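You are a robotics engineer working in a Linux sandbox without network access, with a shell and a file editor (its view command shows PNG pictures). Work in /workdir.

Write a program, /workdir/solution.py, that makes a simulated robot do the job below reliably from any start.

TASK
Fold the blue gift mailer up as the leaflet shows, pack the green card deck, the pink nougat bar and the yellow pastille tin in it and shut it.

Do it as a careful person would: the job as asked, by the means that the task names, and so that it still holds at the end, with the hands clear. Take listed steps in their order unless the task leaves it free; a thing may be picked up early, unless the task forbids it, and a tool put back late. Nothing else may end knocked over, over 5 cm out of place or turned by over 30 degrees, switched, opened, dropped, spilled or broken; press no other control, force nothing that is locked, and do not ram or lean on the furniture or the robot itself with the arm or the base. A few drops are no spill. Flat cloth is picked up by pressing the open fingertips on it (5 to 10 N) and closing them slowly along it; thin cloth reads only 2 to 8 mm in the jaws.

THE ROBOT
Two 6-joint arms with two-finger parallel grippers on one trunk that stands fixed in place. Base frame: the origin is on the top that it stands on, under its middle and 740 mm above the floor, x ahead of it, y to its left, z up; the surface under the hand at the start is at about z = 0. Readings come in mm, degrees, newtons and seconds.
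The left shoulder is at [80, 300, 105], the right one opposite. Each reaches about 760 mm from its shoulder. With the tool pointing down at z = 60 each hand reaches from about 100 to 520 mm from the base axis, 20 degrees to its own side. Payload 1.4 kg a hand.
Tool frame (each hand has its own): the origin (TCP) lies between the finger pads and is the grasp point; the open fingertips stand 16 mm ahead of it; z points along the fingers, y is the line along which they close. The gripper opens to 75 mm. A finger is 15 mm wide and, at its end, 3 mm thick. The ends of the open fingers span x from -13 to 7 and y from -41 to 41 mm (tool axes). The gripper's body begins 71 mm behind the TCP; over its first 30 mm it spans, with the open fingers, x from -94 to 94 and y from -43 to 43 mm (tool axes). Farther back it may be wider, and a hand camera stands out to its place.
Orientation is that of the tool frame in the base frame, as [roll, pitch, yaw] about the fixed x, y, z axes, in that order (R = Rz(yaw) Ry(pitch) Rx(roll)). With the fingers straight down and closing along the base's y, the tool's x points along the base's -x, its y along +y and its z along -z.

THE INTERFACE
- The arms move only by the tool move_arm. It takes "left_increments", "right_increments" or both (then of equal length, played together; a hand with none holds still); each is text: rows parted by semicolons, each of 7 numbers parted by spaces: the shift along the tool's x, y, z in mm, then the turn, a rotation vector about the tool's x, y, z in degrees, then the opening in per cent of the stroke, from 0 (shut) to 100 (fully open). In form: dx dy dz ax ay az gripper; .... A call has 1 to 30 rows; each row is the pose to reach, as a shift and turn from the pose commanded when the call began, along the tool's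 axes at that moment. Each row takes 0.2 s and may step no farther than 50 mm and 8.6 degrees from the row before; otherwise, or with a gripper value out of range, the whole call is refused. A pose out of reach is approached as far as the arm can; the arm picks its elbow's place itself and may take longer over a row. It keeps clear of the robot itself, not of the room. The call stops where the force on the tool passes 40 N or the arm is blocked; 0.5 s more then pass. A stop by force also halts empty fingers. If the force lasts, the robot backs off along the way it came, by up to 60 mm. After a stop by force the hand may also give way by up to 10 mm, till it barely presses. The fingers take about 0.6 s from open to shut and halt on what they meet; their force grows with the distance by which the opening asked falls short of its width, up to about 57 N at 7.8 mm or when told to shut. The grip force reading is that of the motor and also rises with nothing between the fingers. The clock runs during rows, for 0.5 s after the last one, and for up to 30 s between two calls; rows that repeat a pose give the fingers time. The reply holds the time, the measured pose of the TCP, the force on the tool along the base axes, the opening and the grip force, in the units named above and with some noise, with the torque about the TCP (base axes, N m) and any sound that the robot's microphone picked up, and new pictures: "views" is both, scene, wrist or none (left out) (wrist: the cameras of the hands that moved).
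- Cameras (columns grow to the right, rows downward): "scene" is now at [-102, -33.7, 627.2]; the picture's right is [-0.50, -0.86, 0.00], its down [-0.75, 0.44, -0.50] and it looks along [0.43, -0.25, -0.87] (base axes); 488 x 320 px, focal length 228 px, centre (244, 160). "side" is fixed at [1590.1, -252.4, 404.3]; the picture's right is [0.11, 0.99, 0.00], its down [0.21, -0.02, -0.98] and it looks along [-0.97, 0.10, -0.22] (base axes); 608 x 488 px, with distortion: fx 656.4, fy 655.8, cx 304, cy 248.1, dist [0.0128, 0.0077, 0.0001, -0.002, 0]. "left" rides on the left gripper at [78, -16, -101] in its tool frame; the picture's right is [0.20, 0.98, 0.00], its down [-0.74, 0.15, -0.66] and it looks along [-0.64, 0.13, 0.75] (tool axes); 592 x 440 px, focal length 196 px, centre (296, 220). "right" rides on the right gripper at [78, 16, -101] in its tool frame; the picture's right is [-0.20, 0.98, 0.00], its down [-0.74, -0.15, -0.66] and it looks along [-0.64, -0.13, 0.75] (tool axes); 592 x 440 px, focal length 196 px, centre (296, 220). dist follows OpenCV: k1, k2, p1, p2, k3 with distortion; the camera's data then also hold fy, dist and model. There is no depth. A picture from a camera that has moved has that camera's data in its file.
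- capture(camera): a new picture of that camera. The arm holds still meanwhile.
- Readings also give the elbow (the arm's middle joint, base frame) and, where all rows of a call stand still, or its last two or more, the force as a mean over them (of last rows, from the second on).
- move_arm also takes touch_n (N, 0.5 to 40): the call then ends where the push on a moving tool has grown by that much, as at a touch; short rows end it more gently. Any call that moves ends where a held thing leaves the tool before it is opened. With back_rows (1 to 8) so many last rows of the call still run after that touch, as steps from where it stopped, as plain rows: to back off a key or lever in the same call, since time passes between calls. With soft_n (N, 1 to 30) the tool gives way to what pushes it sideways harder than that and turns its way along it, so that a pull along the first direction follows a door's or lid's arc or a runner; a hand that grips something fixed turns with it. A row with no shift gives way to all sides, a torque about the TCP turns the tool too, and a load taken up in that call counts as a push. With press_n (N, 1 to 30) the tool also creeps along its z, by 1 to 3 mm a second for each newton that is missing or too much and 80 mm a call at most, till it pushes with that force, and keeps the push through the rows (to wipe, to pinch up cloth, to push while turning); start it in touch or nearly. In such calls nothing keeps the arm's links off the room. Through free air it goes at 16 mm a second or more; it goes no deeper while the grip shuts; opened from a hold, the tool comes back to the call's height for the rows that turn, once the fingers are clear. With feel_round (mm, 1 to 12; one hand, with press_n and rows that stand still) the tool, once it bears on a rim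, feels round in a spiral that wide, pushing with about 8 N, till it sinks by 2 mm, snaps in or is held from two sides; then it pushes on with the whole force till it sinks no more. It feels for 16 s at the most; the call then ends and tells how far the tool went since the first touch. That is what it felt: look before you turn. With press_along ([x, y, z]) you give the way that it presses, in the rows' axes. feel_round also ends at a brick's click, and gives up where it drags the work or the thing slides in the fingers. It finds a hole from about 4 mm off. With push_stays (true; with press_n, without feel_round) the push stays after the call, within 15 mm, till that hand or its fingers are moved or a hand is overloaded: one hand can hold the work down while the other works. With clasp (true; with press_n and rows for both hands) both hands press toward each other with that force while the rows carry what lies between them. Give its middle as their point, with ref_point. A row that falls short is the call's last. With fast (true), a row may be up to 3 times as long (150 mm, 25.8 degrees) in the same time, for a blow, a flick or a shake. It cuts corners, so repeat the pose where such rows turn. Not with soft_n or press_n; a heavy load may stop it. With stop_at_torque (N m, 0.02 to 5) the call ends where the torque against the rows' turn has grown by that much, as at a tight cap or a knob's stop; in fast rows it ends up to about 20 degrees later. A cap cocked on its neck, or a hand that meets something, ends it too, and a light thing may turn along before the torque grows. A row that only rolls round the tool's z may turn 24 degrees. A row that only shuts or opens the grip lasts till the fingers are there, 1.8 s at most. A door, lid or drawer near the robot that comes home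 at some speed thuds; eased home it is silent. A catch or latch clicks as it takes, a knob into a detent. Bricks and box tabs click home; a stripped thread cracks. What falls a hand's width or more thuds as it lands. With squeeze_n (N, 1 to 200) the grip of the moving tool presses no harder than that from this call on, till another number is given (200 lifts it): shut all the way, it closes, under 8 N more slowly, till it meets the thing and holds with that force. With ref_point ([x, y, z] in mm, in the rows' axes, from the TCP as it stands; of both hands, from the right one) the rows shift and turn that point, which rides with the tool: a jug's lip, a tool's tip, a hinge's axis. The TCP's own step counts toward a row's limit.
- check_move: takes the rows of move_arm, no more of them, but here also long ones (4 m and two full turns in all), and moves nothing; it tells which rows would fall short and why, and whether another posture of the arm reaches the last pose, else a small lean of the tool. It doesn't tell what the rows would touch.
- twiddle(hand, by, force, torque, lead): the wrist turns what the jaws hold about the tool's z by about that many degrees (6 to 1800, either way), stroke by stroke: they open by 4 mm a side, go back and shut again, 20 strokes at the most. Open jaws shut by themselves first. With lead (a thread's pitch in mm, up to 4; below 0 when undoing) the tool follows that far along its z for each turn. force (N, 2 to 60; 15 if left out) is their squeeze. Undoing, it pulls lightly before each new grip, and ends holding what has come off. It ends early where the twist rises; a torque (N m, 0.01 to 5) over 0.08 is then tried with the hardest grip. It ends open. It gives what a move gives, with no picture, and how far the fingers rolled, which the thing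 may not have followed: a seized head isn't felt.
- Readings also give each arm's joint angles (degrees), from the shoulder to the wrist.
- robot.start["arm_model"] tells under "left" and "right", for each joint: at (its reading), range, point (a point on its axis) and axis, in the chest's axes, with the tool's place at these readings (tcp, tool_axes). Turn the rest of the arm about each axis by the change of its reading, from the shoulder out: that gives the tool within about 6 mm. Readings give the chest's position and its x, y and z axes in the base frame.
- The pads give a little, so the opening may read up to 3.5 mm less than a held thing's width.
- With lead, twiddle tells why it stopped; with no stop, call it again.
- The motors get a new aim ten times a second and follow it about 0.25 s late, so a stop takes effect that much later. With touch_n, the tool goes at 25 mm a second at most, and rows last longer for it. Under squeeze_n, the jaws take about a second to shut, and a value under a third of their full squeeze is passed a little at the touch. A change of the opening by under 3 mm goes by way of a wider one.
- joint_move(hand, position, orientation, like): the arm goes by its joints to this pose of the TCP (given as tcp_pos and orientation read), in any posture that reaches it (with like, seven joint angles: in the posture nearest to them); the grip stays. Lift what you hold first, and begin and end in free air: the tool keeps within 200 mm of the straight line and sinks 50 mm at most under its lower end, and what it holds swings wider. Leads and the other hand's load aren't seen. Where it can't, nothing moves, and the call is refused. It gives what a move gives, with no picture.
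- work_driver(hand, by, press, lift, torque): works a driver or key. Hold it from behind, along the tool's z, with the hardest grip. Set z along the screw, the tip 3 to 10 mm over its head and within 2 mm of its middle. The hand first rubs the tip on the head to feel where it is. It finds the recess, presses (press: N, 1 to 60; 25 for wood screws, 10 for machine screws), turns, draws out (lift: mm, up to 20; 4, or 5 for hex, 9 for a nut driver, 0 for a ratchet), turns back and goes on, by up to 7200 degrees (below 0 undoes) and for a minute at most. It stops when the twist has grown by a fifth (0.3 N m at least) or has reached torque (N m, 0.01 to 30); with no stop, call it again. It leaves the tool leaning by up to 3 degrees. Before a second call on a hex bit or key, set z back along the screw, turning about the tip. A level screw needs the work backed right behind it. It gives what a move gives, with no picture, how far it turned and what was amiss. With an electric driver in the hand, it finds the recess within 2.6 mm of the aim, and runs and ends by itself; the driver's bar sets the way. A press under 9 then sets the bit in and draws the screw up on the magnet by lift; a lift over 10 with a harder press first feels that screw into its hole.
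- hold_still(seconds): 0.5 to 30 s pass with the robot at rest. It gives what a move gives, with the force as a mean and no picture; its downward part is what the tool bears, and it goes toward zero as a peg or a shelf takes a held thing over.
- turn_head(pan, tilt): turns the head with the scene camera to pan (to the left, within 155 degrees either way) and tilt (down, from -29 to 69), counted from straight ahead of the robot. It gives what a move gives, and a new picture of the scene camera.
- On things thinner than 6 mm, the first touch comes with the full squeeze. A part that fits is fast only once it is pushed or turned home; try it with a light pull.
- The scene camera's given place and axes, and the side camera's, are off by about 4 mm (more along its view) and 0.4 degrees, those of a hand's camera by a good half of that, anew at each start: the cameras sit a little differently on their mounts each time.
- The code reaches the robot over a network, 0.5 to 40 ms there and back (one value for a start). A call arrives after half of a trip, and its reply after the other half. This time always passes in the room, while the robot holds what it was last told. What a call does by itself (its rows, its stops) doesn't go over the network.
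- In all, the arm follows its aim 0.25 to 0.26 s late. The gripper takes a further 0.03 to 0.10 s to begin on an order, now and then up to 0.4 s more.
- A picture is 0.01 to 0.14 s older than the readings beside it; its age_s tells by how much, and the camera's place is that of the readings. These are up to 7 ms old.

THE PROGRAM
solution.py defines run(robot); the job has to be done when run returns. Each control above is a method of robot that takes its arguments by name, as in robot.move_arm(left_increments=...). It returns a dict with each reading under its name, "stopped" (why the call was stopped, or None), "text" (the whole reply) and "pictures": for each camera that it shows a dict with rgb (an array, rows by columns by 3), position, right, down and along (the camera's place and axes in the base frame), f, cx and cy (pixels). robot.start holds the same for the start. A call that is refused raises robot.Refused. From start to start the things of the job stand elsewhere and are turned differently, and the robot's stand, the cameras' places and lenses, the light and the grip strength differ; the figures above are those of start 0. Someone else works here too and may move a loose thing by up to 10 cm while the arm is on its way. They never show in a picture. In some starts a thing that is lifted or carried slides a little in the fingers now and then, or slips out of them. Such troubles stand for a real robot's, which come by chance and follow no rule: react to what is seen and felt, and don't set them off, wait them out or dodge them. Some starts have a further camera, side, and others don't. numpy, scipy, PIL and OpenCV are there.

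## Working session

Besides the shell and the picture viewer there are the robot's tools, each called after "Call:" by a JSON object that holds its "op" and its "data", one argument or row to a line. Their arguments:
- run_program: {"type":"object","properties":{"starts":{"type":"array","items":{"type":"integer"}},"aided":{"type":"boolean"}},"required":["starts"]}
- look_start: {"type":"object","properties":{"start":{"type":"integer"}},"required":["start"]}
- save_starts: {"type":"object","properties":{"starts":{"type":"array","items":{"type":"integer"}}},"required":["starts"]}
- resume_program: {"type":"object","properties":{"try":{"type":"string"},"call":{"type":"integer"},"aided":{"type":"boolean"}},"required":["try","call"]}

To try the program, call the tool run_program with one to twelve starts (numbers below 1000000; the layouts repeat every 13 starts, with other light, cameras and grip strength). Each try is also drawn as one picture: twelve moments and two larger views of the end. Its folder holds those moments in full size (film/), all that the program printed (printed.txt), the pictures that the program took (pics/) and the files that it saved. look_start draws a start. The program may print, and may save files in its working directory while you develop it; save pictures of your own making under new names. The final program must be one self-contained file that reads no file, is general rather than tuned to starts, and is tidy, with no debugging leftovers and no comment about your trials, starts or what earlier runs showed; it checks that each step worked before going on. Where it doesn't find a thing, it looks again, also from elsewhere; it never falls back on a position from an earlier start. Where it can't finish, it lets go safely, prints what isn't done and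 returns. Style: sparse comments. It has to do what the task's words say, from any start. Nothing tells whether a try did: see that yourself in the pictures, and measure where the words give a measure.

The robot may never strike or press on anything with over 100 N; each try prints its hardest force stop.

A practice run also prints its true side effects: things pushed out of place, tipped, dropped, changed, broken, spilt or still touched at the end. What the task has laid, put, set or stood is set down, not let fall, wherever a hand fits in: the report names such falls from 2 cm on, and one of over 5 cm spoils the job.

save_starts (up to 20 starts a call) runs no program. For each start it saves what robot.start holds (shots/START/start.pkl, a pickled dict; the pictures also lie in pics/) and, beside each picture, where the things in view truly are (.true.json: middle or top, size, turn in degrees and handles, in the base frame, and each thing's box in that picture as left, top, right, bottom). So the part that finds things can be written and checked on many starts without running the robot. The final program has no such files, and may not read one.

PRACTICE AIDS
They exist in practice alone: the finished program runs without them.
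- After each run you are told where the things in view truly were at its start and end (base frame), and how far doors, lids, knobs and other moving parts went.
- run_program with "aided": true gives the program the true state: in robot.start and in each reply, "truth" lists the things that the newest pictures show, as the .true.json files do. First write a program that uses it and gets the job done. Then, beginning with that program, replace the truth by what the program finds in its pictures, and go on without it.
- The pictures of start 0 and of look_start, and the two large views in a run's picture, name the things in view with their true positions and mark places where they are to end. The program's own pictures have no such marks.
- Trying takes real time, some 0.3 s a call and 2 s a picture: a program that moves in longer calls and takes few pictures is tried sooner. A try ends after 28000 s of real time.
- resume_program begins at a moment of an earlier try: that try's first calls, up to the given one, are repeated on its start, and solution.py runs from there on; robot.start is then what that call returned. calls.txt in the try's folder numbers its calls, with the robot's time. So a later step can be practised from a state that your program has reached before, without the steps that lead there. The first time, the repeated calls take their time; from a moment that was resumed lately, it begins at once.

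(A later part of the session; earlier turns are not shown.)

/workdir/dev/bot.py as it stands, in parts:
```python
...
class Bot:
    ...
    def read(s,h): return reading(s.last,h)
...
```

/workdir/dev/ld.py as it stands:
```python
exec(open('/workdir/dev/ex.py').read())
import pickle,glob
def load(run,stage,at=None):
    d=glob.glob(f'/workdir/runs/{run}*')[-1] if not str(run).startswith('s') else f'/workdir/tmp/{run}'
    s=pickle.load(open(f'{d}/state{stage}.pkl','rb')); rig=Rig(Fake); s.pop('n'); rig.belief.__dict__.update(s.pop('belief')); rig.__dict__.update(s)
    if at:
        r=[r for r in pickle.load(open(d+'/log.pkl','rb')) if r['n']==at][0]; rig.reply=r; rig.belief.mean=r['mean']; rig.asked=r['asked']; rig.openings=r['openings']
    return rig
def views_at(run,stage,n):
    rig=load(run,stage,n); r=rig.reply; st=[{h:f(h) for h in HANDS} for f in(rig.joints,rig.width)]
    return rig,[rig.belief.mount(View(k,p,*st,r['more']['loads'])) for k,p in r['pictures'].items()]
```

```bash
cd /workdir && cat > tmp/c3.py <<'E'
exec(open('/workdir/dev/ld.py').read())
ims=[]
for run in('086_start114','086_start101'):
    rig=load(run,1); t=rig.table; im=np.uint8(np.clip(t*2+60*(t>0),0,255))[::-1,::-1]; ims.append(cv2.cvtColor(cv2.resize(im,(480,320)),cv2.COLOR_GRAY2BGR))
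L=pickle.load(open('runs/086_start114/log.pkl','rb'))
ns=[r['n'] for r in L[:32] if 'scene' in r['pictures'] and abs(r['head pan, tilt'][0])>40]; print(ns)
for n in ns[-2:]:
    rig,vs=views_at('086_start114',1,n); ims.append(cv2.resize(np.clip(vs[0].colour[...,::-1],0,255).astype(np.uint8),(480,320)))
print(np.array(rig.belief.greys['scene']).round(2).tolist())
cv2.imwrite('tmp/a.png',np.vstack([np.hstack(ims[:2]),np.hstack(ims[2:])]))
E
rm -f tmp/a.png; python tmp/c3.py
```

```text
[18, 30]
[[1.08, 1.0, 0.91], [1.08, 1.0, 0.91], [1.09, 1.0, 0.91], [1.08, 1.0, 0.91], [1.09, 1.0, 0.91], [1.09, 1.0, 0.91], [1.09, 1.0, 0.91], [1.08, 1.0, 0.91], [1.09, 1.0, 0.91], [1.07, 1.0, 0.93], [1.08, 1.0, 0.91], [1.07, 1.0, 0.93], [1.08, 1.0, 0.91], [1.07, 1.0, 0.93], [1.08, 1.0, 0.91], [1.08, 1.0, 0.91], [1.09, 1.0, 0.91], [1.08, 1.0, 0.91], [1.07, 1.0, 0.93], [1.08, 1.0, 0.91], [1.08, 1.0, 0.91], [1.09, 1.0, 0.91], [1.08, 1.0, 0.91], [1.07, 1.0, 0.93], [1.09, 1.0, 0.91]]
```

View /workdir/tmp/a.png

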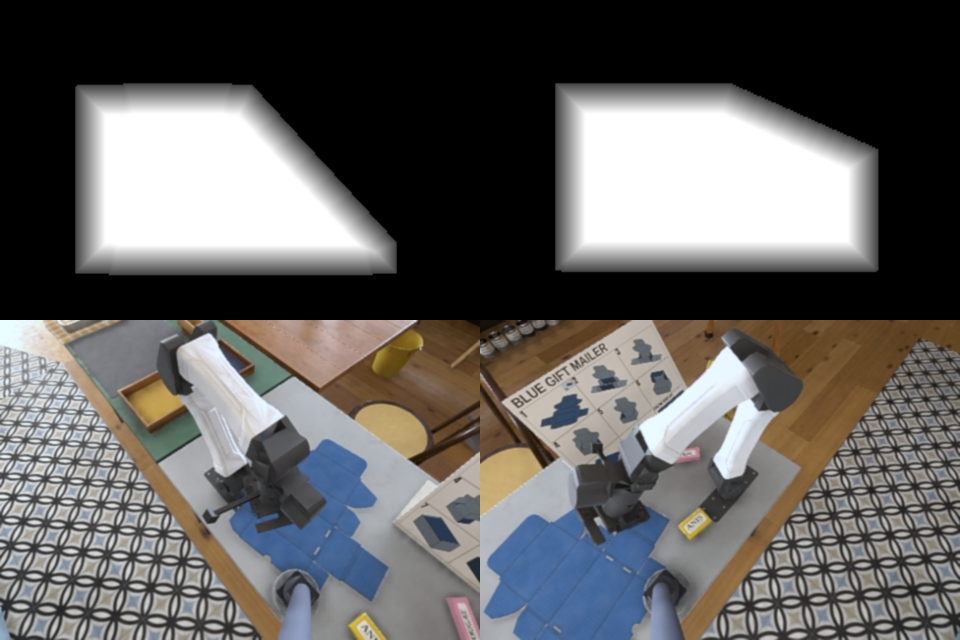

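```bash
cd /workdir && wc -l src/*.py && cat src/d_start.py
```

```text
   231 src/a_geom.py
   451 src/b_see.py
   357 src/c_rig.py
   382 src/d_start.py
   365 src/e_fold.py
   377 src/f_sides.py
   246 src/g_shut.py
   110 src/h_run.py
  2519 total


# ---------------------------------------------------------------- finding and shifting things

HEAD = (0, 62)
SLIDE_DRAG = 5.0
FLAT = np.vstack([SAMPLES[::3], cuboid(range(-60, 61, 40), range(-100, 281, 40), (PIVOT,))])


def survey(rig):
    """Draws the arms back and finds the blank, the table, the leaflet and the items."""
    rig.move({hand: [Step(np.r_[rig.asked[hand][0], REST[1:]], STROKE, 200), Step(REST, speed=200)] for hand in HANDS})
    for hand in HANDS:
        rig.anchor(hand)
    view = locate_blank(rig)
    locate_leaflet(rig)
    views, close = [view], []
    for hand in HANDS:
        close += calibrate(rig, hand)
        for pan in (-50 * SIGN[hand], HEAD[0]):
            views += rig.call("turn_head", pan=pan, tilt=HEAD[1])
        rig.travel(hand, REST)
    rig.table = find_table([rig.belief.mount(view) for view in views], rig.belief.panels())
    note_items(rig, [rig.belief.mount(view) for view in close + views])


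def locate_blank(rig):
    for pan, tilt in (HEAD, (-35, 55), (35, 55)):
        view, = rig.call("turn_head", pan=pan, tilt=tilt)
        pose, share = find_blank(view)
        rig.belief.expect_box(pose, 10)
        if share > 0.35 and rig.belief.fit([view]) > 0.6:
            if (pan, tilt) != HEAD:
                rig.call("turn_head", pan=HEAD[0], tilt=HEAD[1])
            return view
    raise Trouble("the mailer is not in sight")


def locate_leaflet(rig):
    """Looks for the leaflet all round or, once it is known, where it last stood."""
    def find(pan):
        view, = rig.call("turn_head", pan=float(np.clip(pan, -140, 140)), tilt=HEAD[1])
        return find_leaflet(view, rig.belief.panels())

    known = [pose[:3, 3] for pose, _ in rig.fixtures[len(BODY):]]
    for pan in [heading(place) for place in known] or (HEAD[0], -140, 140):
        leaflet = find(pan)
        if leaflet is not None and not known:
            leaflet = find(heading(leaflet[:, 3]))
        if leaflet is not None and all(norm(leaflet[:3, 3] - place) < 180 for place in known):
            rig.fixtures = [*BODY, (leaflet @ shift(z=-60), LEAFLET_HALF + 60 * Z)]
            break
    rig.call("turn_head", pan=HEAD[0], tilt=HEAD[1])


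def mind_leaflet(rig):
    """Looks afresh at a leaflet that stands close to the mailer, since a light touch shifts it."""
    if fixture_gap(rig, apply(rig.belief.box, rim_points(rig.belief.angles))) < 80:
        rig.rest()
        locate_leaflet(rig)


def span(crease, low, high):
    return [{crease: angle} for angle in range(low, high + 1, 4)]


def check(rig, *cameras, moved=0.0, spans=()):
    """Brings the mailer's place and angles up to date. Each span lists angles that some creases may have."""
    belief, views, fits = rig.belief, rig.look(*cameras), []
    belief.cov[PLACE, PLACE] += np.diag([1, 1, 0.16]) * moved ** 2
    mean, cov = belief.mean.copy(), belief.cov.copy()
    for reach in (0, 30, 120, 280):
        if reach:
            views += [] if any(view.name == "scene" for view in views) else rig.look("scene")
            belief.mean, belief.cov = np.r_[mean[:ANGLES.start], belief.mean[ANGLES]], cov.copy()
            head, = [belief.mount(view) for view in views if view.name == "scene"]
            belief.expect_box(find_moved(head, belief, reach), 6)
        for guesses in spans:
            views = [belief.mount(view) for view in views] if reach else views
            angles = max(guesses, key=lambda guess: likeness(views, belief.panels(guess), list(guess)[-1]))
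            for crease, angle in angles.items():
                belief.expect(crease, angle, 4)
        fits.append((belief.fit(views) - min(reach, 120) / 1000, belief.mean, belief.cov))
        if fits[-1][0] > 0.78:
            break
    share, belief.mean, belief.cov = max(fits, key=lambda fit: fit[0])
    if share < 0.5:
        belief.mean, belief.cov = mean, cov
        raise Trouble("the mailer is not as it should be")
    return views


def gauge(rig, crease, limits, *cameras):
    check(rig, *cameras, moved=2, spans=[span(crease, *limits)])
    return rig.belief.angles[crease]


def calibrate(rig, hand):
    """Learns an arm's errors from pictures of the blank taken in different postures."""
    edges = apply(rig.belief.box, SAMPLES[::10])
    clearance, options, views = rig.room(hand, STROKE, floor=35), [], []
    for x, y, z, azimuth, lean, spin in rig.random.uniform((-200, -200, 70, 0, 0, 0), (200, 200, 130, 360, 40, 360),
                                                           (2500, 6)):
        pose = tool(edges.mean(0) + [x, y, z], azimuth, lean, spin)
        rays = apply(inv(pose), edges) - [77, 0, -117]
        worth = ((rays @ [-0.64, 0, 0.75] > 0.68 * norm(rays, axis=1)) / norm(rays, axis=1)).sum()
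        options.append((worth, pose))
    options = [(worth, solve(hand, pose)[0]) for worth, pose in sorted(options, key=lambda option: -option[0])[:1000]
               if rig.ease(hand, [pose], clearance) > 12]
    for _ in options[:3]:
        taken = [REST] + [view.joints[hand] for view in views]
        rig.travel(hand, max(options, key=lambda o: o[0] ** 2 * min(100, *norm(o[1] - taken, axis=1)))[1])
        views += check(rig, hand, "scene")[:1]
    if views:
        find_fingertips(rig.belief, views)
    return views


def note_items(rig, views):
    for view, name in itertools.product(views, ITEMS):
        pose = None if name in rig.packed else find_item(view, name, rig.table)
        if pose is not None:
            rig.items[name] = pose


def seek(rig, name):
    """Looks for an item with the head, and then with the hands' cameras all round."""
    rig.items.pop(name, None)
    for swing in (REST[0], -60, 10, 45):
        for hand in HANDS:
            joints = np.r_[swing, REST[1:]]
            if rig.room(hand, STROKE)(joints) > 5:
                rig.travel(hand, joints, STROKE)
        for camera in ("scene", *HANDS):
            note_items(rig, rig.look(camera))
            if name in rig.items:
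                return
    raise Trouble(f"the {name} is not in sight")


GRASPS = [turn(azimuth * Z) @ tool((-10, 0, 5), 0, lean, 180) for lean in (0, 15, -15, 30) for azimuth in (0, 180)]
BETWEEN_HANDS = shift(250)


def all_grasps(name):
    """The grasps about an item's middle, and then those towards its ends."""
    offsets = (18, -18, ITEMS[name][0] / 2 - 16, 16 - ITEMS[name][0] / 2)
    return GRASPS + [shift(x) @ grasp for x in offsets for grasp in GRASPS]


def handling_ease(rig, hand, name, pose):
    """How easily a hand takes or leaves an item at this pose. It had better not reach across behind the mast."""
    if solve(hand, pose)[1] < -5:
        return -100
    clearance = rig.room(hand, ITEMS[name][1] + 12, rig.obstacles(skip=[name]), REST, floor=-32, berth=4)
    across = pose[0, 3] < 80 and SIGN[hand] * pose[1, 3] > 0
    return min(25, rig.ease(hand, [shift(z=height) @ pose for height in (0, 60)], clearance)) - 20 * across


def pick(rig, name, later_ease):
    """Takes an item off the table and returns the hand that has it."""
    def ease(option):
        least = min(12, handling_ease(rig, option[0], name, pose @ grasps[option[1]]))
        return min(least, later_ease(option[0], grasps[option[1]]) if least > -10 else -200) - 6 * misses[option]

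    width, grasps, misses = ITEMS[name][1], all_grasps(name), Counter()
    for spare in (16, 16, 16, 9, 16, 9, 16, 6):
        if name not in rig.items:
            seek(rig, name)
        pose = rig.items[name]
        near = sorted(HANDS, key=lambda hand: norm(pose[:3, 3] - shoulder(hand)))
        _, (hand, index) = rig.best([(hand, index) for index in range(len(grasps)) for hand in near], ease)
        grasp = grasps[index]
        rig.travel(OTHER[hand], REST)
        rig.travel(hand, shift(z=55) @ pose @ grasp, STROKE)
        seen = find_item(rig.look(hand)[0], name, rig.table)
        if seen is None:
            misses[hand, index] += 1
            del rig.items[name]
            continue
        rig.items[name] = seen = seen @ turn(180 * Z * (seen[:, 0] @ pose[:, 0] < 0))
        if norm((seen - pose)[:3, 3]) > 14:
            continue
        misses[hand, index] += 1
        with contextlib.suppress(Trouble):
            rig.go(hand, Step(shift(z=25) @ seen @ grasp, width + spare), Step(seen @ grasp, speed=60, wait=0.2),
                   Step(opening=0, wait=1), Step(shift(z=50) @ seen @ grasp), squeeze_n=30)
        del rig.items[name]
        if holds(rig, hand, name):
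            rig.loads[hand], rig.grasps[hand] = name, grasp
            return hand
        rig.go(hand, Step(opening=width + spare), Step(shift(z=55) @ seen @ grasp))
        note_items(rig, rig.look(hand))
    raise Trouble(f"the {name} could not be picked up")


def holds(rig, hand, name):
    return bool(rig.openings[hand] == 0 and abs(rig.width(hand) - ITEMS[name][1] + 1) < 6)


def set_down(rig, hand, pose, over, gap):
    """Takes a hand's load down to a pose from one over it and lets go there. Returns whether it got there."""
    name = rig.loads[hand]
    try:
        rig.travel(hand, over)
        if holds(rig, hand, name):
            rig.go(hand, Step(shift(z=12) @ pose), Step(shift(z=-1.5) @ pose, speed=30))
    except Trouble:
        if holds(rig, hand, name) and norm((rig.pose(hand) - pose)[:3, 3]) > 20:
            raise
    arrived = holds(rig, hand, name)
    del rig.loads[hand], rig.grasps[hand]
    rig.go(hand, Step(opening=ITEMS[name][1] + gap, wait=0.6), *map(Step, (shift(z=14) @ pose, over) * arrived))
    return arrived


def inside_table(rig, points):
    return sample(rig.table, cells(points))


def fixture_gap(rig, points):
    return min([norm(np.maximum(abs(apply(inv(pose), points)) - half, 0), axis=1).min()
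                for pose, half in rig.fixtures[len(BODY):]], default=np.inf)


def feet_gap(points):
    return norm((points - FEET[:, None])[..., :2], axis=2).min()


def distances(outlines):
    free = np.ones(GRID.shape[:2], np.uint8)
    for outline in outlines:
        cv2.fillConvexPoly(free, cv2.convexHull(np.int32(np.round(cells(outline)))), 0)
    return CELL * ndimage.distance_transform_edt(free)


def parking_places(rig, name, origin, outlines):
    """Free poses for an item outside these outlines, the better ones first."""
    away = distances(outlines + [cuboid((-45, 45), (-45, 45), (0,)) + foot for foot in FEET]
                     + [apply(pose, item_corners(other)) for other, pose in rig.items.items() if other != name])
    rim = cuboid((-0.5, 0, 0.5), (-0.5, 0.5), (0,)) * ITEMS[name]
    spots = GRID[::4, ::4][(away[::4, ::4] > 45) & (rig.table[::4, ::4] > 45)]
    spots = spots[norm((spots - FEET[1:, None]) / [170, 215, 1], axis=2).min(0) > 1]
    spots = spots[np.argsort(norm(spots - origin[:3, 3], axis=1) - 4 * np.minimum(inside_table(rig, spots), 120))]
    places = [planar(x, y, yaw) for x, y, _ in spots for yaw in range(0, 360, 30)]
    places = [place for place in places if sample(away, cells(apply(place, rim)), 99).min() > 25
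              and fixture_gap(rig, apply(place, item_corners(name))) > 15]
    return sorted(places, key=lambda place: inside_table(rig, apply(place, rim)).min() < 30)


def parking_ease(rig, name, places, hand, grasp):
    return rig.best(places, lambda place: handling_ease(rig, hand, name, place @ grasp), 16)


def footprint(rig):
    return [apply(pose, PANELS[name][3]) for name, pose in rig.belief.panels().items()]


def park(rig, hand, places):
    """Sets a hand's load down at one of these places or, if it reaches none, where the other hand can take over."""
    def shared_ease(place):
        return min(handling_ease(rig, hand, name, place @ grasp),
                   max(handling_ease(rig, OTHER[hand], name, place @ other) for other in GRASPS[:2]))

    name, grasp = rig.loads[hand], rig.grasps[hand]
    ease, place = parking_ease(rig, name, places, hand, grasp)
    if ease < 2:
        shared = parking_places(rig, name, BETWEEN_HANDS, footprint(rig))
        shared += parking_places(rig, name, BETWEEN_HANDS, []) if rig.belief.angles["front"] < 5 else []
        ease, place = max((ease, place), rig.best(shared, shared_ease), key=lambda pair: pair[0])
    if set_down(rig, hand, place @ grasp, shift(z=50) @ place @ grasp, 16):
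        rig.items[name] = place


def put_aside(rig, hand):
    park(rig, hand, parking_places(rig, rig.loads[hand], rig.pose(hand), rig.work_areas + footprint(rig)))


def clear_area(rig, boxes):
    """Sets aside the items that lie in the work areas or where the flat blank would be at any of these poses."""
    outlines = rig.work_areas + [apply(box, panel[3]) for box in boxes for panel in PANELS.values()]
    away = distances(outlines)
    for name in sorted(ITEMS, key=lambda name: abs(rig.items.get(name, BETWEEN_HANDS)[1, 3])) * 3:
        if name not in rig.items:
            seek(rig, name)
        if sample(away, cells(apply(rig.items[name], item_corners(name))), 99).min() < 15:
            places = parking_places(rig, name, rig.items[name], outlines)
            park(rig, pick(rig, name, lambda hand, grasp: parking_ease(rig, name, places, hand, grasp)[0]), places)


def rim_points(angles):
    panels = fold(angles)
    return np.vstack([apply(panels[name], SAMPLES[OWNERS == index][::3]) for index, name in enumerate(PANELS)])


def slide_way(rig, goal, ease=lambda boxes: np.inf):
    """Poses on a way for the mailer that keeps it off the leaflet, the robot's feet and the table's edge."""
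    start, shape = rig.belief.box, rim_points(rig.belief.angles)

    def way(bow):
        return [shift(*4 * share * (1 - share) * bow) @ blend(start, goal, share) for share in np.linspace(0, 1, 17)]

    def margins(box):
        points = apply(box, shape)
        return [fixture_gap(rig, points), feet_gap(points), inside_table(rig, apply(box, [30 * Y]))[0]]

    def cost(bow):
        sweep = np.array([apply(box, FLAT) for box in way(bow)])
        return (norm(bow) + 40 * sum(norm(sweep - pose[:3, 3], axis=2).min() < 70 for pose in rig.items.values())
                + sum(lack @ [5 + lack[0] / 2, 3, 3] for lack in np.maximum(needed - [*map(margins, way(bow))], 0)))

    growth = np.linspace((0, 0, 0), (60, 0, 0), 17)
    needed = np.minimum(np.minimum(margins(start) + growth, margins(goal) + growth[::-1]), (32, 80, 90))
    least, best = np.inf, None
    for bow in sorted(cuboid(range(-120, 121, 30), range(-120, 121, 30), (0,)), key=cost):
        if cost(bow) >= least:
            break
        strain = max(0, 8 - ease(way(bow)[2:-1:2]))
        if (total := cost(bow) + strain * (8 + 5 * strain)) < least:
            least, best = total, bow
    return way(best)


def dabbing(hand, point):
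    """A pose that presses a fingertip on a point from straight under the wrist, as far as reach allows."""
    reach = (point - shoulder(hand))[:2]
    return tool(point, heading(reach), np.interp(norm(reach), (170, 260, 450, 620), (0, 12, 12, 35)), 180)


def best_stroke(rig, way):
    """Poses by hand for the longest part of a way along which two fingertips can lead the blank."""
    spots = [(0, 0), (0, -95), (0, 100), (0, 180), (0, 265)]
    spots += [(s * x, y) for x, y in ((130, 0), (210, 0), (112, -88), (112, 88), (110, 185)) for s in (1, -1)]
    tracks = {}
    for hand, spot in itertools.product(HANDS, spots):
        clearance = rig.room(hand, 0, rig.fixtures, REST, floor=-20)
        tracks[hand, spot] = list(itertools.takewhile(
            lambda pose: (inside_table(rig, pose[None, :3, 3])[0] > 25
                          and rig.ease(hand, [pose, shift(z=40) @ pose], clearance) > 8),
            [dabbing(hand, apply(box, [*spot, CARD])) for box in way]))

    def stroke(pair):
        def apart(poses):
            clearance = rig.room("left", 0, [], rig.belief.aim("right", poses[1])[0], floor=-50)
            return clearance(rig.belief.aim("left", poses[0])[0]) > 35
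        return list(itertools.takewhile(apart, zip(*[tracks[key] for key in zip(HANDS, pair)])))

    pairs = sorted(itertools.permutations(spots, 2), key=lambda pair: -norm(np.subtract(*pair)))
    _, pair = rig.best([pair for pair in pairs if norm(np.subtract(*pair)) > 200], lambda p: len(stroke(p)), len(way))
    return dict(zip(HANDS, zip(*stroke(pair))))


def slide(rig, goal, ease):
    """Slides the flat blank with a fingertip of each hand until the work is about as easy as at the goal."""
    for stroke in range(8):
        if way_length(rig.belief.box, goal) < 25 and ease(rig.belief.box) > min(14, ease(goal)) - 2 - stroke:
            return
        way = slide_way(rig, goal)
        clear_area(rig, way)
        tracks, plans = best_stroke(rig, way), {}
        if len(tracks.get("left", ())) < 2:
            break
        for hand in HANDS:
            if rig.ease(OTHER[hand], tracks[OTHER[hand]][:1], rig.room(OTHER[hand], 0, [], floor=-50)) < 30:
                rig.travel(hand, REST)
        for hand in HANDS:
            rig.travel(hand, shift(z=35) @ tracks[hand][0], 0)
        check(rig, *HANDS, moved=1)
        if norm((rig.belief.box - way[0])[:3, 3]) > 10:
            continue
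        for hand, poses in tracks.items():
            rig.press(hand, poses[0], CARD, 7)
            pulls = [SLIDE_DRAG * (b - a)[:3, 3] / (norm((b - a)[:3, 3]) + 0.01) for a, b in zip(poses, poses[1:])]
            plans[hand] = [Step(rig.pushing(hand, pose, pull - 8 * Z), speed=70)
                           for pose, pull in zip(poses[1:], pulls)]
        with contextlib.suppress(Trouble):
            rig.move(plans)
        last = sum(norm(poses - rig.pose(hand), axis=(1, 2)) for hand, poses in tracks.items()).argmin()
        rig.belief.expect_box(way[last], 12)
        rig.move({hand: [Step(poses[last]), Step(shift(z=40) @ poses[last])] for hand, poses in tracks.items()})
        check(rig, "scene", *HANDS)
    raise Trouble("the blank could not be slid to where both hands reach it")
```

```bash
cd /workdir && cat src/h_run.py && cat mk && grep -n "^def \|^class \|^    def " src/b_see.py src/c_rig.py src/a_geom.py
```

```text
# ---------------------------------------------------------------- the job

# A stage is done when its creases have their least angles. Its spans tell how a mishap may leave them.
Stage = namedtuple("Stage", "name work least spans", defaults=({}, ()))
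WINGS = [f"{side} wing" for side in HANDS]
ATTEMPTS = 5


def ears_stage(side):
    ears = [f"{side} {wall} ear" for wall in EAR_BENDS]
    return Stage(f"fold the {side} ears in", lambda rig: fold_ears(rig, side), dict.fromkeys(ears, EAR_LEAST),
                 [span(ear, 0, 110) for ear in ears])


STAGES = [Stage("find the mailer", survey),
          Stage("fold the front wall up", raise_front, {"front": 55}, [span("front", 0, 100)]),
          Stage("lift the lid", lift_lid, {"back": 35}, [span("back", 0, 100)]),
          Stage("fold the back wall up", bend_back, {"back": 62}, [span("back", 0, 100)]),
          *map(ears_stage, HANDS),
          *[Stage(f"fold the {side} wall", lambda rig, side=side: fold_side(rig, side), {}, side_spans(side))
            for side in HANDS[::-1]],
          Stage("set the mailer between the hands", move_to_packing),
          *[Stage(f"pack the {name}", lambda rig, name=name: pack(rig, name)) for name in ITEMS],
          Stage("fold the tuck", fold_tuck, {"tuck": 45}, [span("tuck", 0, 100)]),
          Stage("fold the wings", fold_wings, dict.fromkeys(WINGS, 25), [span(wing, 0, 80) for wing in WINGS]),
          Stage("lead the wings in", lower_lid, {"lid": 16, **dict.fromkeys(WINGS, 75)}, [lid_span((50, 88))]),
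          Stage("shut the lid", shut_lid, {"lid": 85}, [lid_span()]),
          Stage("take the hands away", Rig.rest)]


def back_off(rig, hand):
    """Loosens a hand's grip on the mailer and draws the hand out of whatever it is close to."""
    belief, pose, width = rig.belief, rig.pose(hand), rig.width(hand)
    if holds_front(rig, hand):
        grip = on_wall(hand, np.eye(4), belief.angles["front"], rig.grasps[hand])
        belief.expect_box(pose @ inv(grip), 10)
        with contextlib.suppress(Trouble):
            rig.go(hand, Step(belief.box @ grip, speed=60))
        let_go(rig, hand)
        return
    if hand in rig.loads and not holds(rig, hand, rig.loads[hand]):
        del rig.loads[hand], rig.grasps[hand]
    opening = 0 if hand in rig.loads or width < 1.2 else np.clip(width + 15, 30, STROKE)
    room = rig.room(hand, max(width, opening))
    ends = [shift(z=up) @ pose @ shift(z=-back)
            for back, up in ((0, 0), (45, 0), (80, 0), (35, 35), (0, 45), (60, 60), (0, 90), (15, 15))]
    _, end = rig.best(ends, lambda end: rig.ease(hand, [end], room))
    rig.go(hand, Step(pose, opening, wait=0.4), Step(end, speed=60))


def measure_afresh(rig, spans):
    loose_front = rig.belief.angles["front"] > 40 and not rig.clicks
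    check(rig, "scene", *HANDS, moved=8, spans=[*spans, *[span("front", 40, 92)] * bool(loose_front)])


def withdraw(rig, spans=()):
    """Frees the hands, a gripping one last, and takes them to rest."""
    for hand in sorted(HANDS, key=lambda hand: grips_card(rig, hand)):
        with contextlib.suppress(Trouble):
            back_off(rig, hand)
        if hand not in rig.loads:
            rig.grasps.pop(hand, None)
    if rig.table is not None:
        with contextlib.suppress(Trouble):
            measure_afresh(rig, spans)
    rig.rest()


def recover(rig, stage):
    """Sets down what the hands hold and measures the mailer afresh."""
    withdraw(rig, stage.spans)
    for hand in list(rig.loads):
        put_aside(rig, hand)
        rig.rest()
    if rig.table is not None:
        measure_afresh(rig, stage.spans)


def carry_out(rig, stage):
    """Works at a stage until it is done. Returns None, or what went wrong in the last attempt."""
    def lacking():
        return [crease for crease, least in stage.least.items() if rig.belief.angles[crease] < least]

    mishap, upset = None, False
    for attempt in range(ATTEMPTS + 1):
        try:
            if upset:
                recover(rig, stage)
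            if stage.least and not lacking():
                return None
            if attempt < ATTEMPTS:
                stage.work(rig)
                if not lacking():
                    return None
                mishap, upset = f"the {lacking()[0]} does not stay folded", False
        except (Trouble, rig.robot.Refused) as trouble:
            mishap, upset = str(trouble), True
    return mishap


def run(robot):
    rig = Rig(robot)
    for index, stage in enumerate(STAGES):
        if mishap := carry_out(rig, stage):
            with contextlib.suppress(Trouble, robot.Refused):
                withdraw(rig)
            print(f"Stopped because {mishap}. Not done: " + "; ".join(stage.name for stage in STAGES[index:]))
            return
#!/usr/bin/env python
"""mk [final | first last [rundir]] [at=call] [x=extra.py] [moves=1]"""
import sys,glob,pickle
a=[x for x in sys.argv[1:] if '=' not in x]; kw=dict(x.split('=') for x in sys.argv[1:] if '=' in x)
s=''.join(open(f).read() for f in sorted(glob.glob('/workdir/src/*.py')))
if a!=['final']:
    s+=(open(kw['x']).read() if 'x' in kw else '')+open('/workdir/dev/trace.py').read()+f"DEV.update(first={a[0]},last={a[1]},moves={kw.get('moves',0)},tries={kw.get('tries',0)})\n"
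    if a[2:]:
        d=f'/workdir/runs/{a[2]}'
        if 'at' in kw:
            n=int(kw['at']); st=max((x for x in(pickle.load(open(f,'rb')) for f in glob.glob(d+'/state*.pkl')) if x['n']<=n),key=lambda x:x['n'])
            for r in pickle.load(open(d+'/log.pkl','rb')):
                if r['n']>n: break
                st['belief']['mean']=r['mean']; st.update(n=r['n'],asked=r['asked'],openings=r.get('openings') or {h:r[h+'_opening'] for h in('left','right')},**r.get('more',{}))
                if r['cov'] is not None: st['belief']['cov']=r['cov'].astype(float)
        else: st=pickle.load(open(f'{d}/state{a[0]}.pkl','rb'))
        s+=f"DEV['state']={pickle.dumps(st)!r}\n"; print('resume at call',st['n'])
open('/workdir/solution.py','w').write(s)
src/b_see.py:5:def outline_samples():
src/b_see.py:17:def hangs_on(panel, crease):
src/b_see.py:25:def twist(values):
src/b_see.py:29:def sample(image, pixels, outside=0.0):
src/b_see.py:33:class View:
src/b_see.py:36:    def __init__(self, name, picture, joints, openings, loads=()):
src/b_see.py:46:    def balance(self, grey):
src/b_see.py:54:    def colours_at(self, points, image):
src/b_see.py:59:    def project(self, points):
src/b_see.py:63:    def cover(self, shapes):
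src/b_see.py:77:    def card(self, poses):
src/b_see.py:80:    def edge_on(self, poses):
src/b_see.py:98:class Belief:
src/b_see.py:101:    def __init__(self):
src/b_see.py:107:    def box(self):
src/b_see.py:111:    def angles(self):
src/b_see.py:114:    def panels(self, changes=None):
src/b_see.py:117:    def assume(self, index, value, spread):
src/b_see.py:122:    def expect(self, crease, angle, spread):
src/b_see.py:125:    def expect_box(self, pose, spread):
src/b_see.py:129:    def hand(self, hand, q, errors=None):
src/b_see.py:137:    def reading(self, hand, pose):
src/b_see.py:145:    def aim(self, hand, pose):
src/b_see.py:148:    def camera(self, view, errors):
src/b_see.py:154:    def camera_slopes(self, view):
src/b_see.py:160:    def mount(self, view):
src/b_see.py:179:    def learn_cast(self, view):
src/b_see.py:192:    def contour(self, view):
src/b_see.py:219:    def edge_offsets(view, pixels, normals, reach):
src/b_see.py:232:    def fit(self, views):
src/b_see.py:262:    def learn(self, hand, measure, spread):
src/b_see.py:277:def cells(points):
src/b_see.py:282:def find_blank(view):
src/b_see.py:298:def agreement(views, panels):
src/b_see.py:303:def likeness(views, panels, name):
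src/b_see.py:310:def find_moved(view, belief, reach):
src/b_see.py:320:def find_fingertips(belief, views):
src/b_see.py:327:    def predict(errors, points=corners):
src/b_see.py:350:def item_corners(name):
src/b_see.py:354:def item_mask(view, name, purity=1.0):
src/b_see.py:360:def find_item(view, name, table):
src/b_see.py:369:def match_item(view, name, mask):
src/b_see.py:415:def find_leaflet(view, panels):
src/b_see.py:439:def find_table(views, panels):
src/c_rig.py:13:def tool(tip, azimuth, lean=0.0, spin=0.0):
src/c_rig.py:18:def mirrored(hand, pose):
src/c_rig.py:30:def arm_balls(hand, q, tip, opening):
src/c_rig.py:41:def slab(pose, corners):
src/c_rig.py:46:def strips(name):
src/c_rig.py:61:class Rig:
src/c_rig.py:64:    def __init__(self, robot):
src/c_rig.py:74:    def joints(self, hand):
src/c_rig.py:77:    def width(self, hand):
src/c_rig.py:80:    def force(self, hand):
src/c_rig.py:83:    def pose(self, hand):
src/c_rig.py:86:    def goal(self, hand):
src/c_rig.py:89:    def call(self, control, **arguments):
src/c_rig.py:98:    def look(self, *cameras):
src/c_rig.py:102:    def rows(self, plans):
src/c_rig.py:123:    def reach(self, hand, goal, gap=body_gap):
src/c_rig.py:143:    def body_room(self, q):
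src/c_rig.py:146:    def wrist_gap(self, hand, q):
src/c_rig.py:149:    def course(self, hand, q, goal):
src/c_rig.py:156:    def paced(rows):
src/c_rig.py:167:    def increments(self, hand, rows):
src/c_rig.py:175:    def move(self, plans, **options):
src/c_rig.py:205:    def roomier(self, hand, rows, berth, other_is_still):
src/c_rig.py:211:    def guard_gap(self, hand, q):
src/c_rig.py:216:    def go(self, hand, *steps, **options):
src/c_rig.py:219:    def anchor(self, hand):
src/c_rig.py:228:    def obstacles(self, panels=None, skip=()):
src/c_rig.py:233:    def room(self, hand, opening, obstacles=None, other_q=None, floor=0.0, berth=1.0):
src/c_rig.py:258:    def route(self, hand, end, clearance):
src/c_rig.py:289:    def travel(self, hand, goal, opening=None):
src/c_rig.py:298:    def rest(self):
src/c_rig.py:305:    def ease(self, hand, poses, clearance=None):
src/c_rig.py:315:    def best(self, options, score, enough=10):
src/c_rig.py:327:    def give(hand, q, force, torque=(0, 0, 0), point=np.eye(4)):
src/c_rig.py:333:    def pushing(self, hand, pose, force):
src/c_rig.py:338:    def touch(self, hand, pose, level):
src/c_rig.py:352:    def press(self, hand, pose, level, force):
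src/a_geom.py:26:class Trouble(Exception):
src/a_geom.py:32:def sin(deg):
src/a_geom.py:36:def cos(deg):
src/a_geom.py:40:def heading(v):
src/a_geom.py:44:def wrap(deg):
src/a_geom.py:48:def shift(x=0.0, y=0.0, z=0.0):
src/a_geom.py:54:def turn(vector, about=None):
src/a_geom.py:62:def turn_of(pose):
src/a_geom.py:66:def planar(x, y, yaw):
src/a_geom.py:70:def apply(pose, points):
src/a_geom.py:74:def blend(a, b, share):
src/a_geom.py:80:def cuboid(xs, ys, zs):
src/a_geom.py:110:def shoulder(hand):
src/a_geom.py:114:def links(hand, q):
src/a_geom.py:125:def solve(hand, pose):
src/a_geom.py:145:def body_gap(q):
src/a_geom.py:155:def guard_balls(hand, q, opening):
src/a_geom.py:162:def balls_gap(a, b):
src/a_geom.py:166:def hand_shapes(hand, opening):
src/a_geom.py:179:def arm_shapes(hand, q):
src/a_geom.py:194:def make_panels():
src/a_geom.py:196:    def whole(half):
src/a_geom.py:225:def fold(angles, base=np.eye(4)):
```

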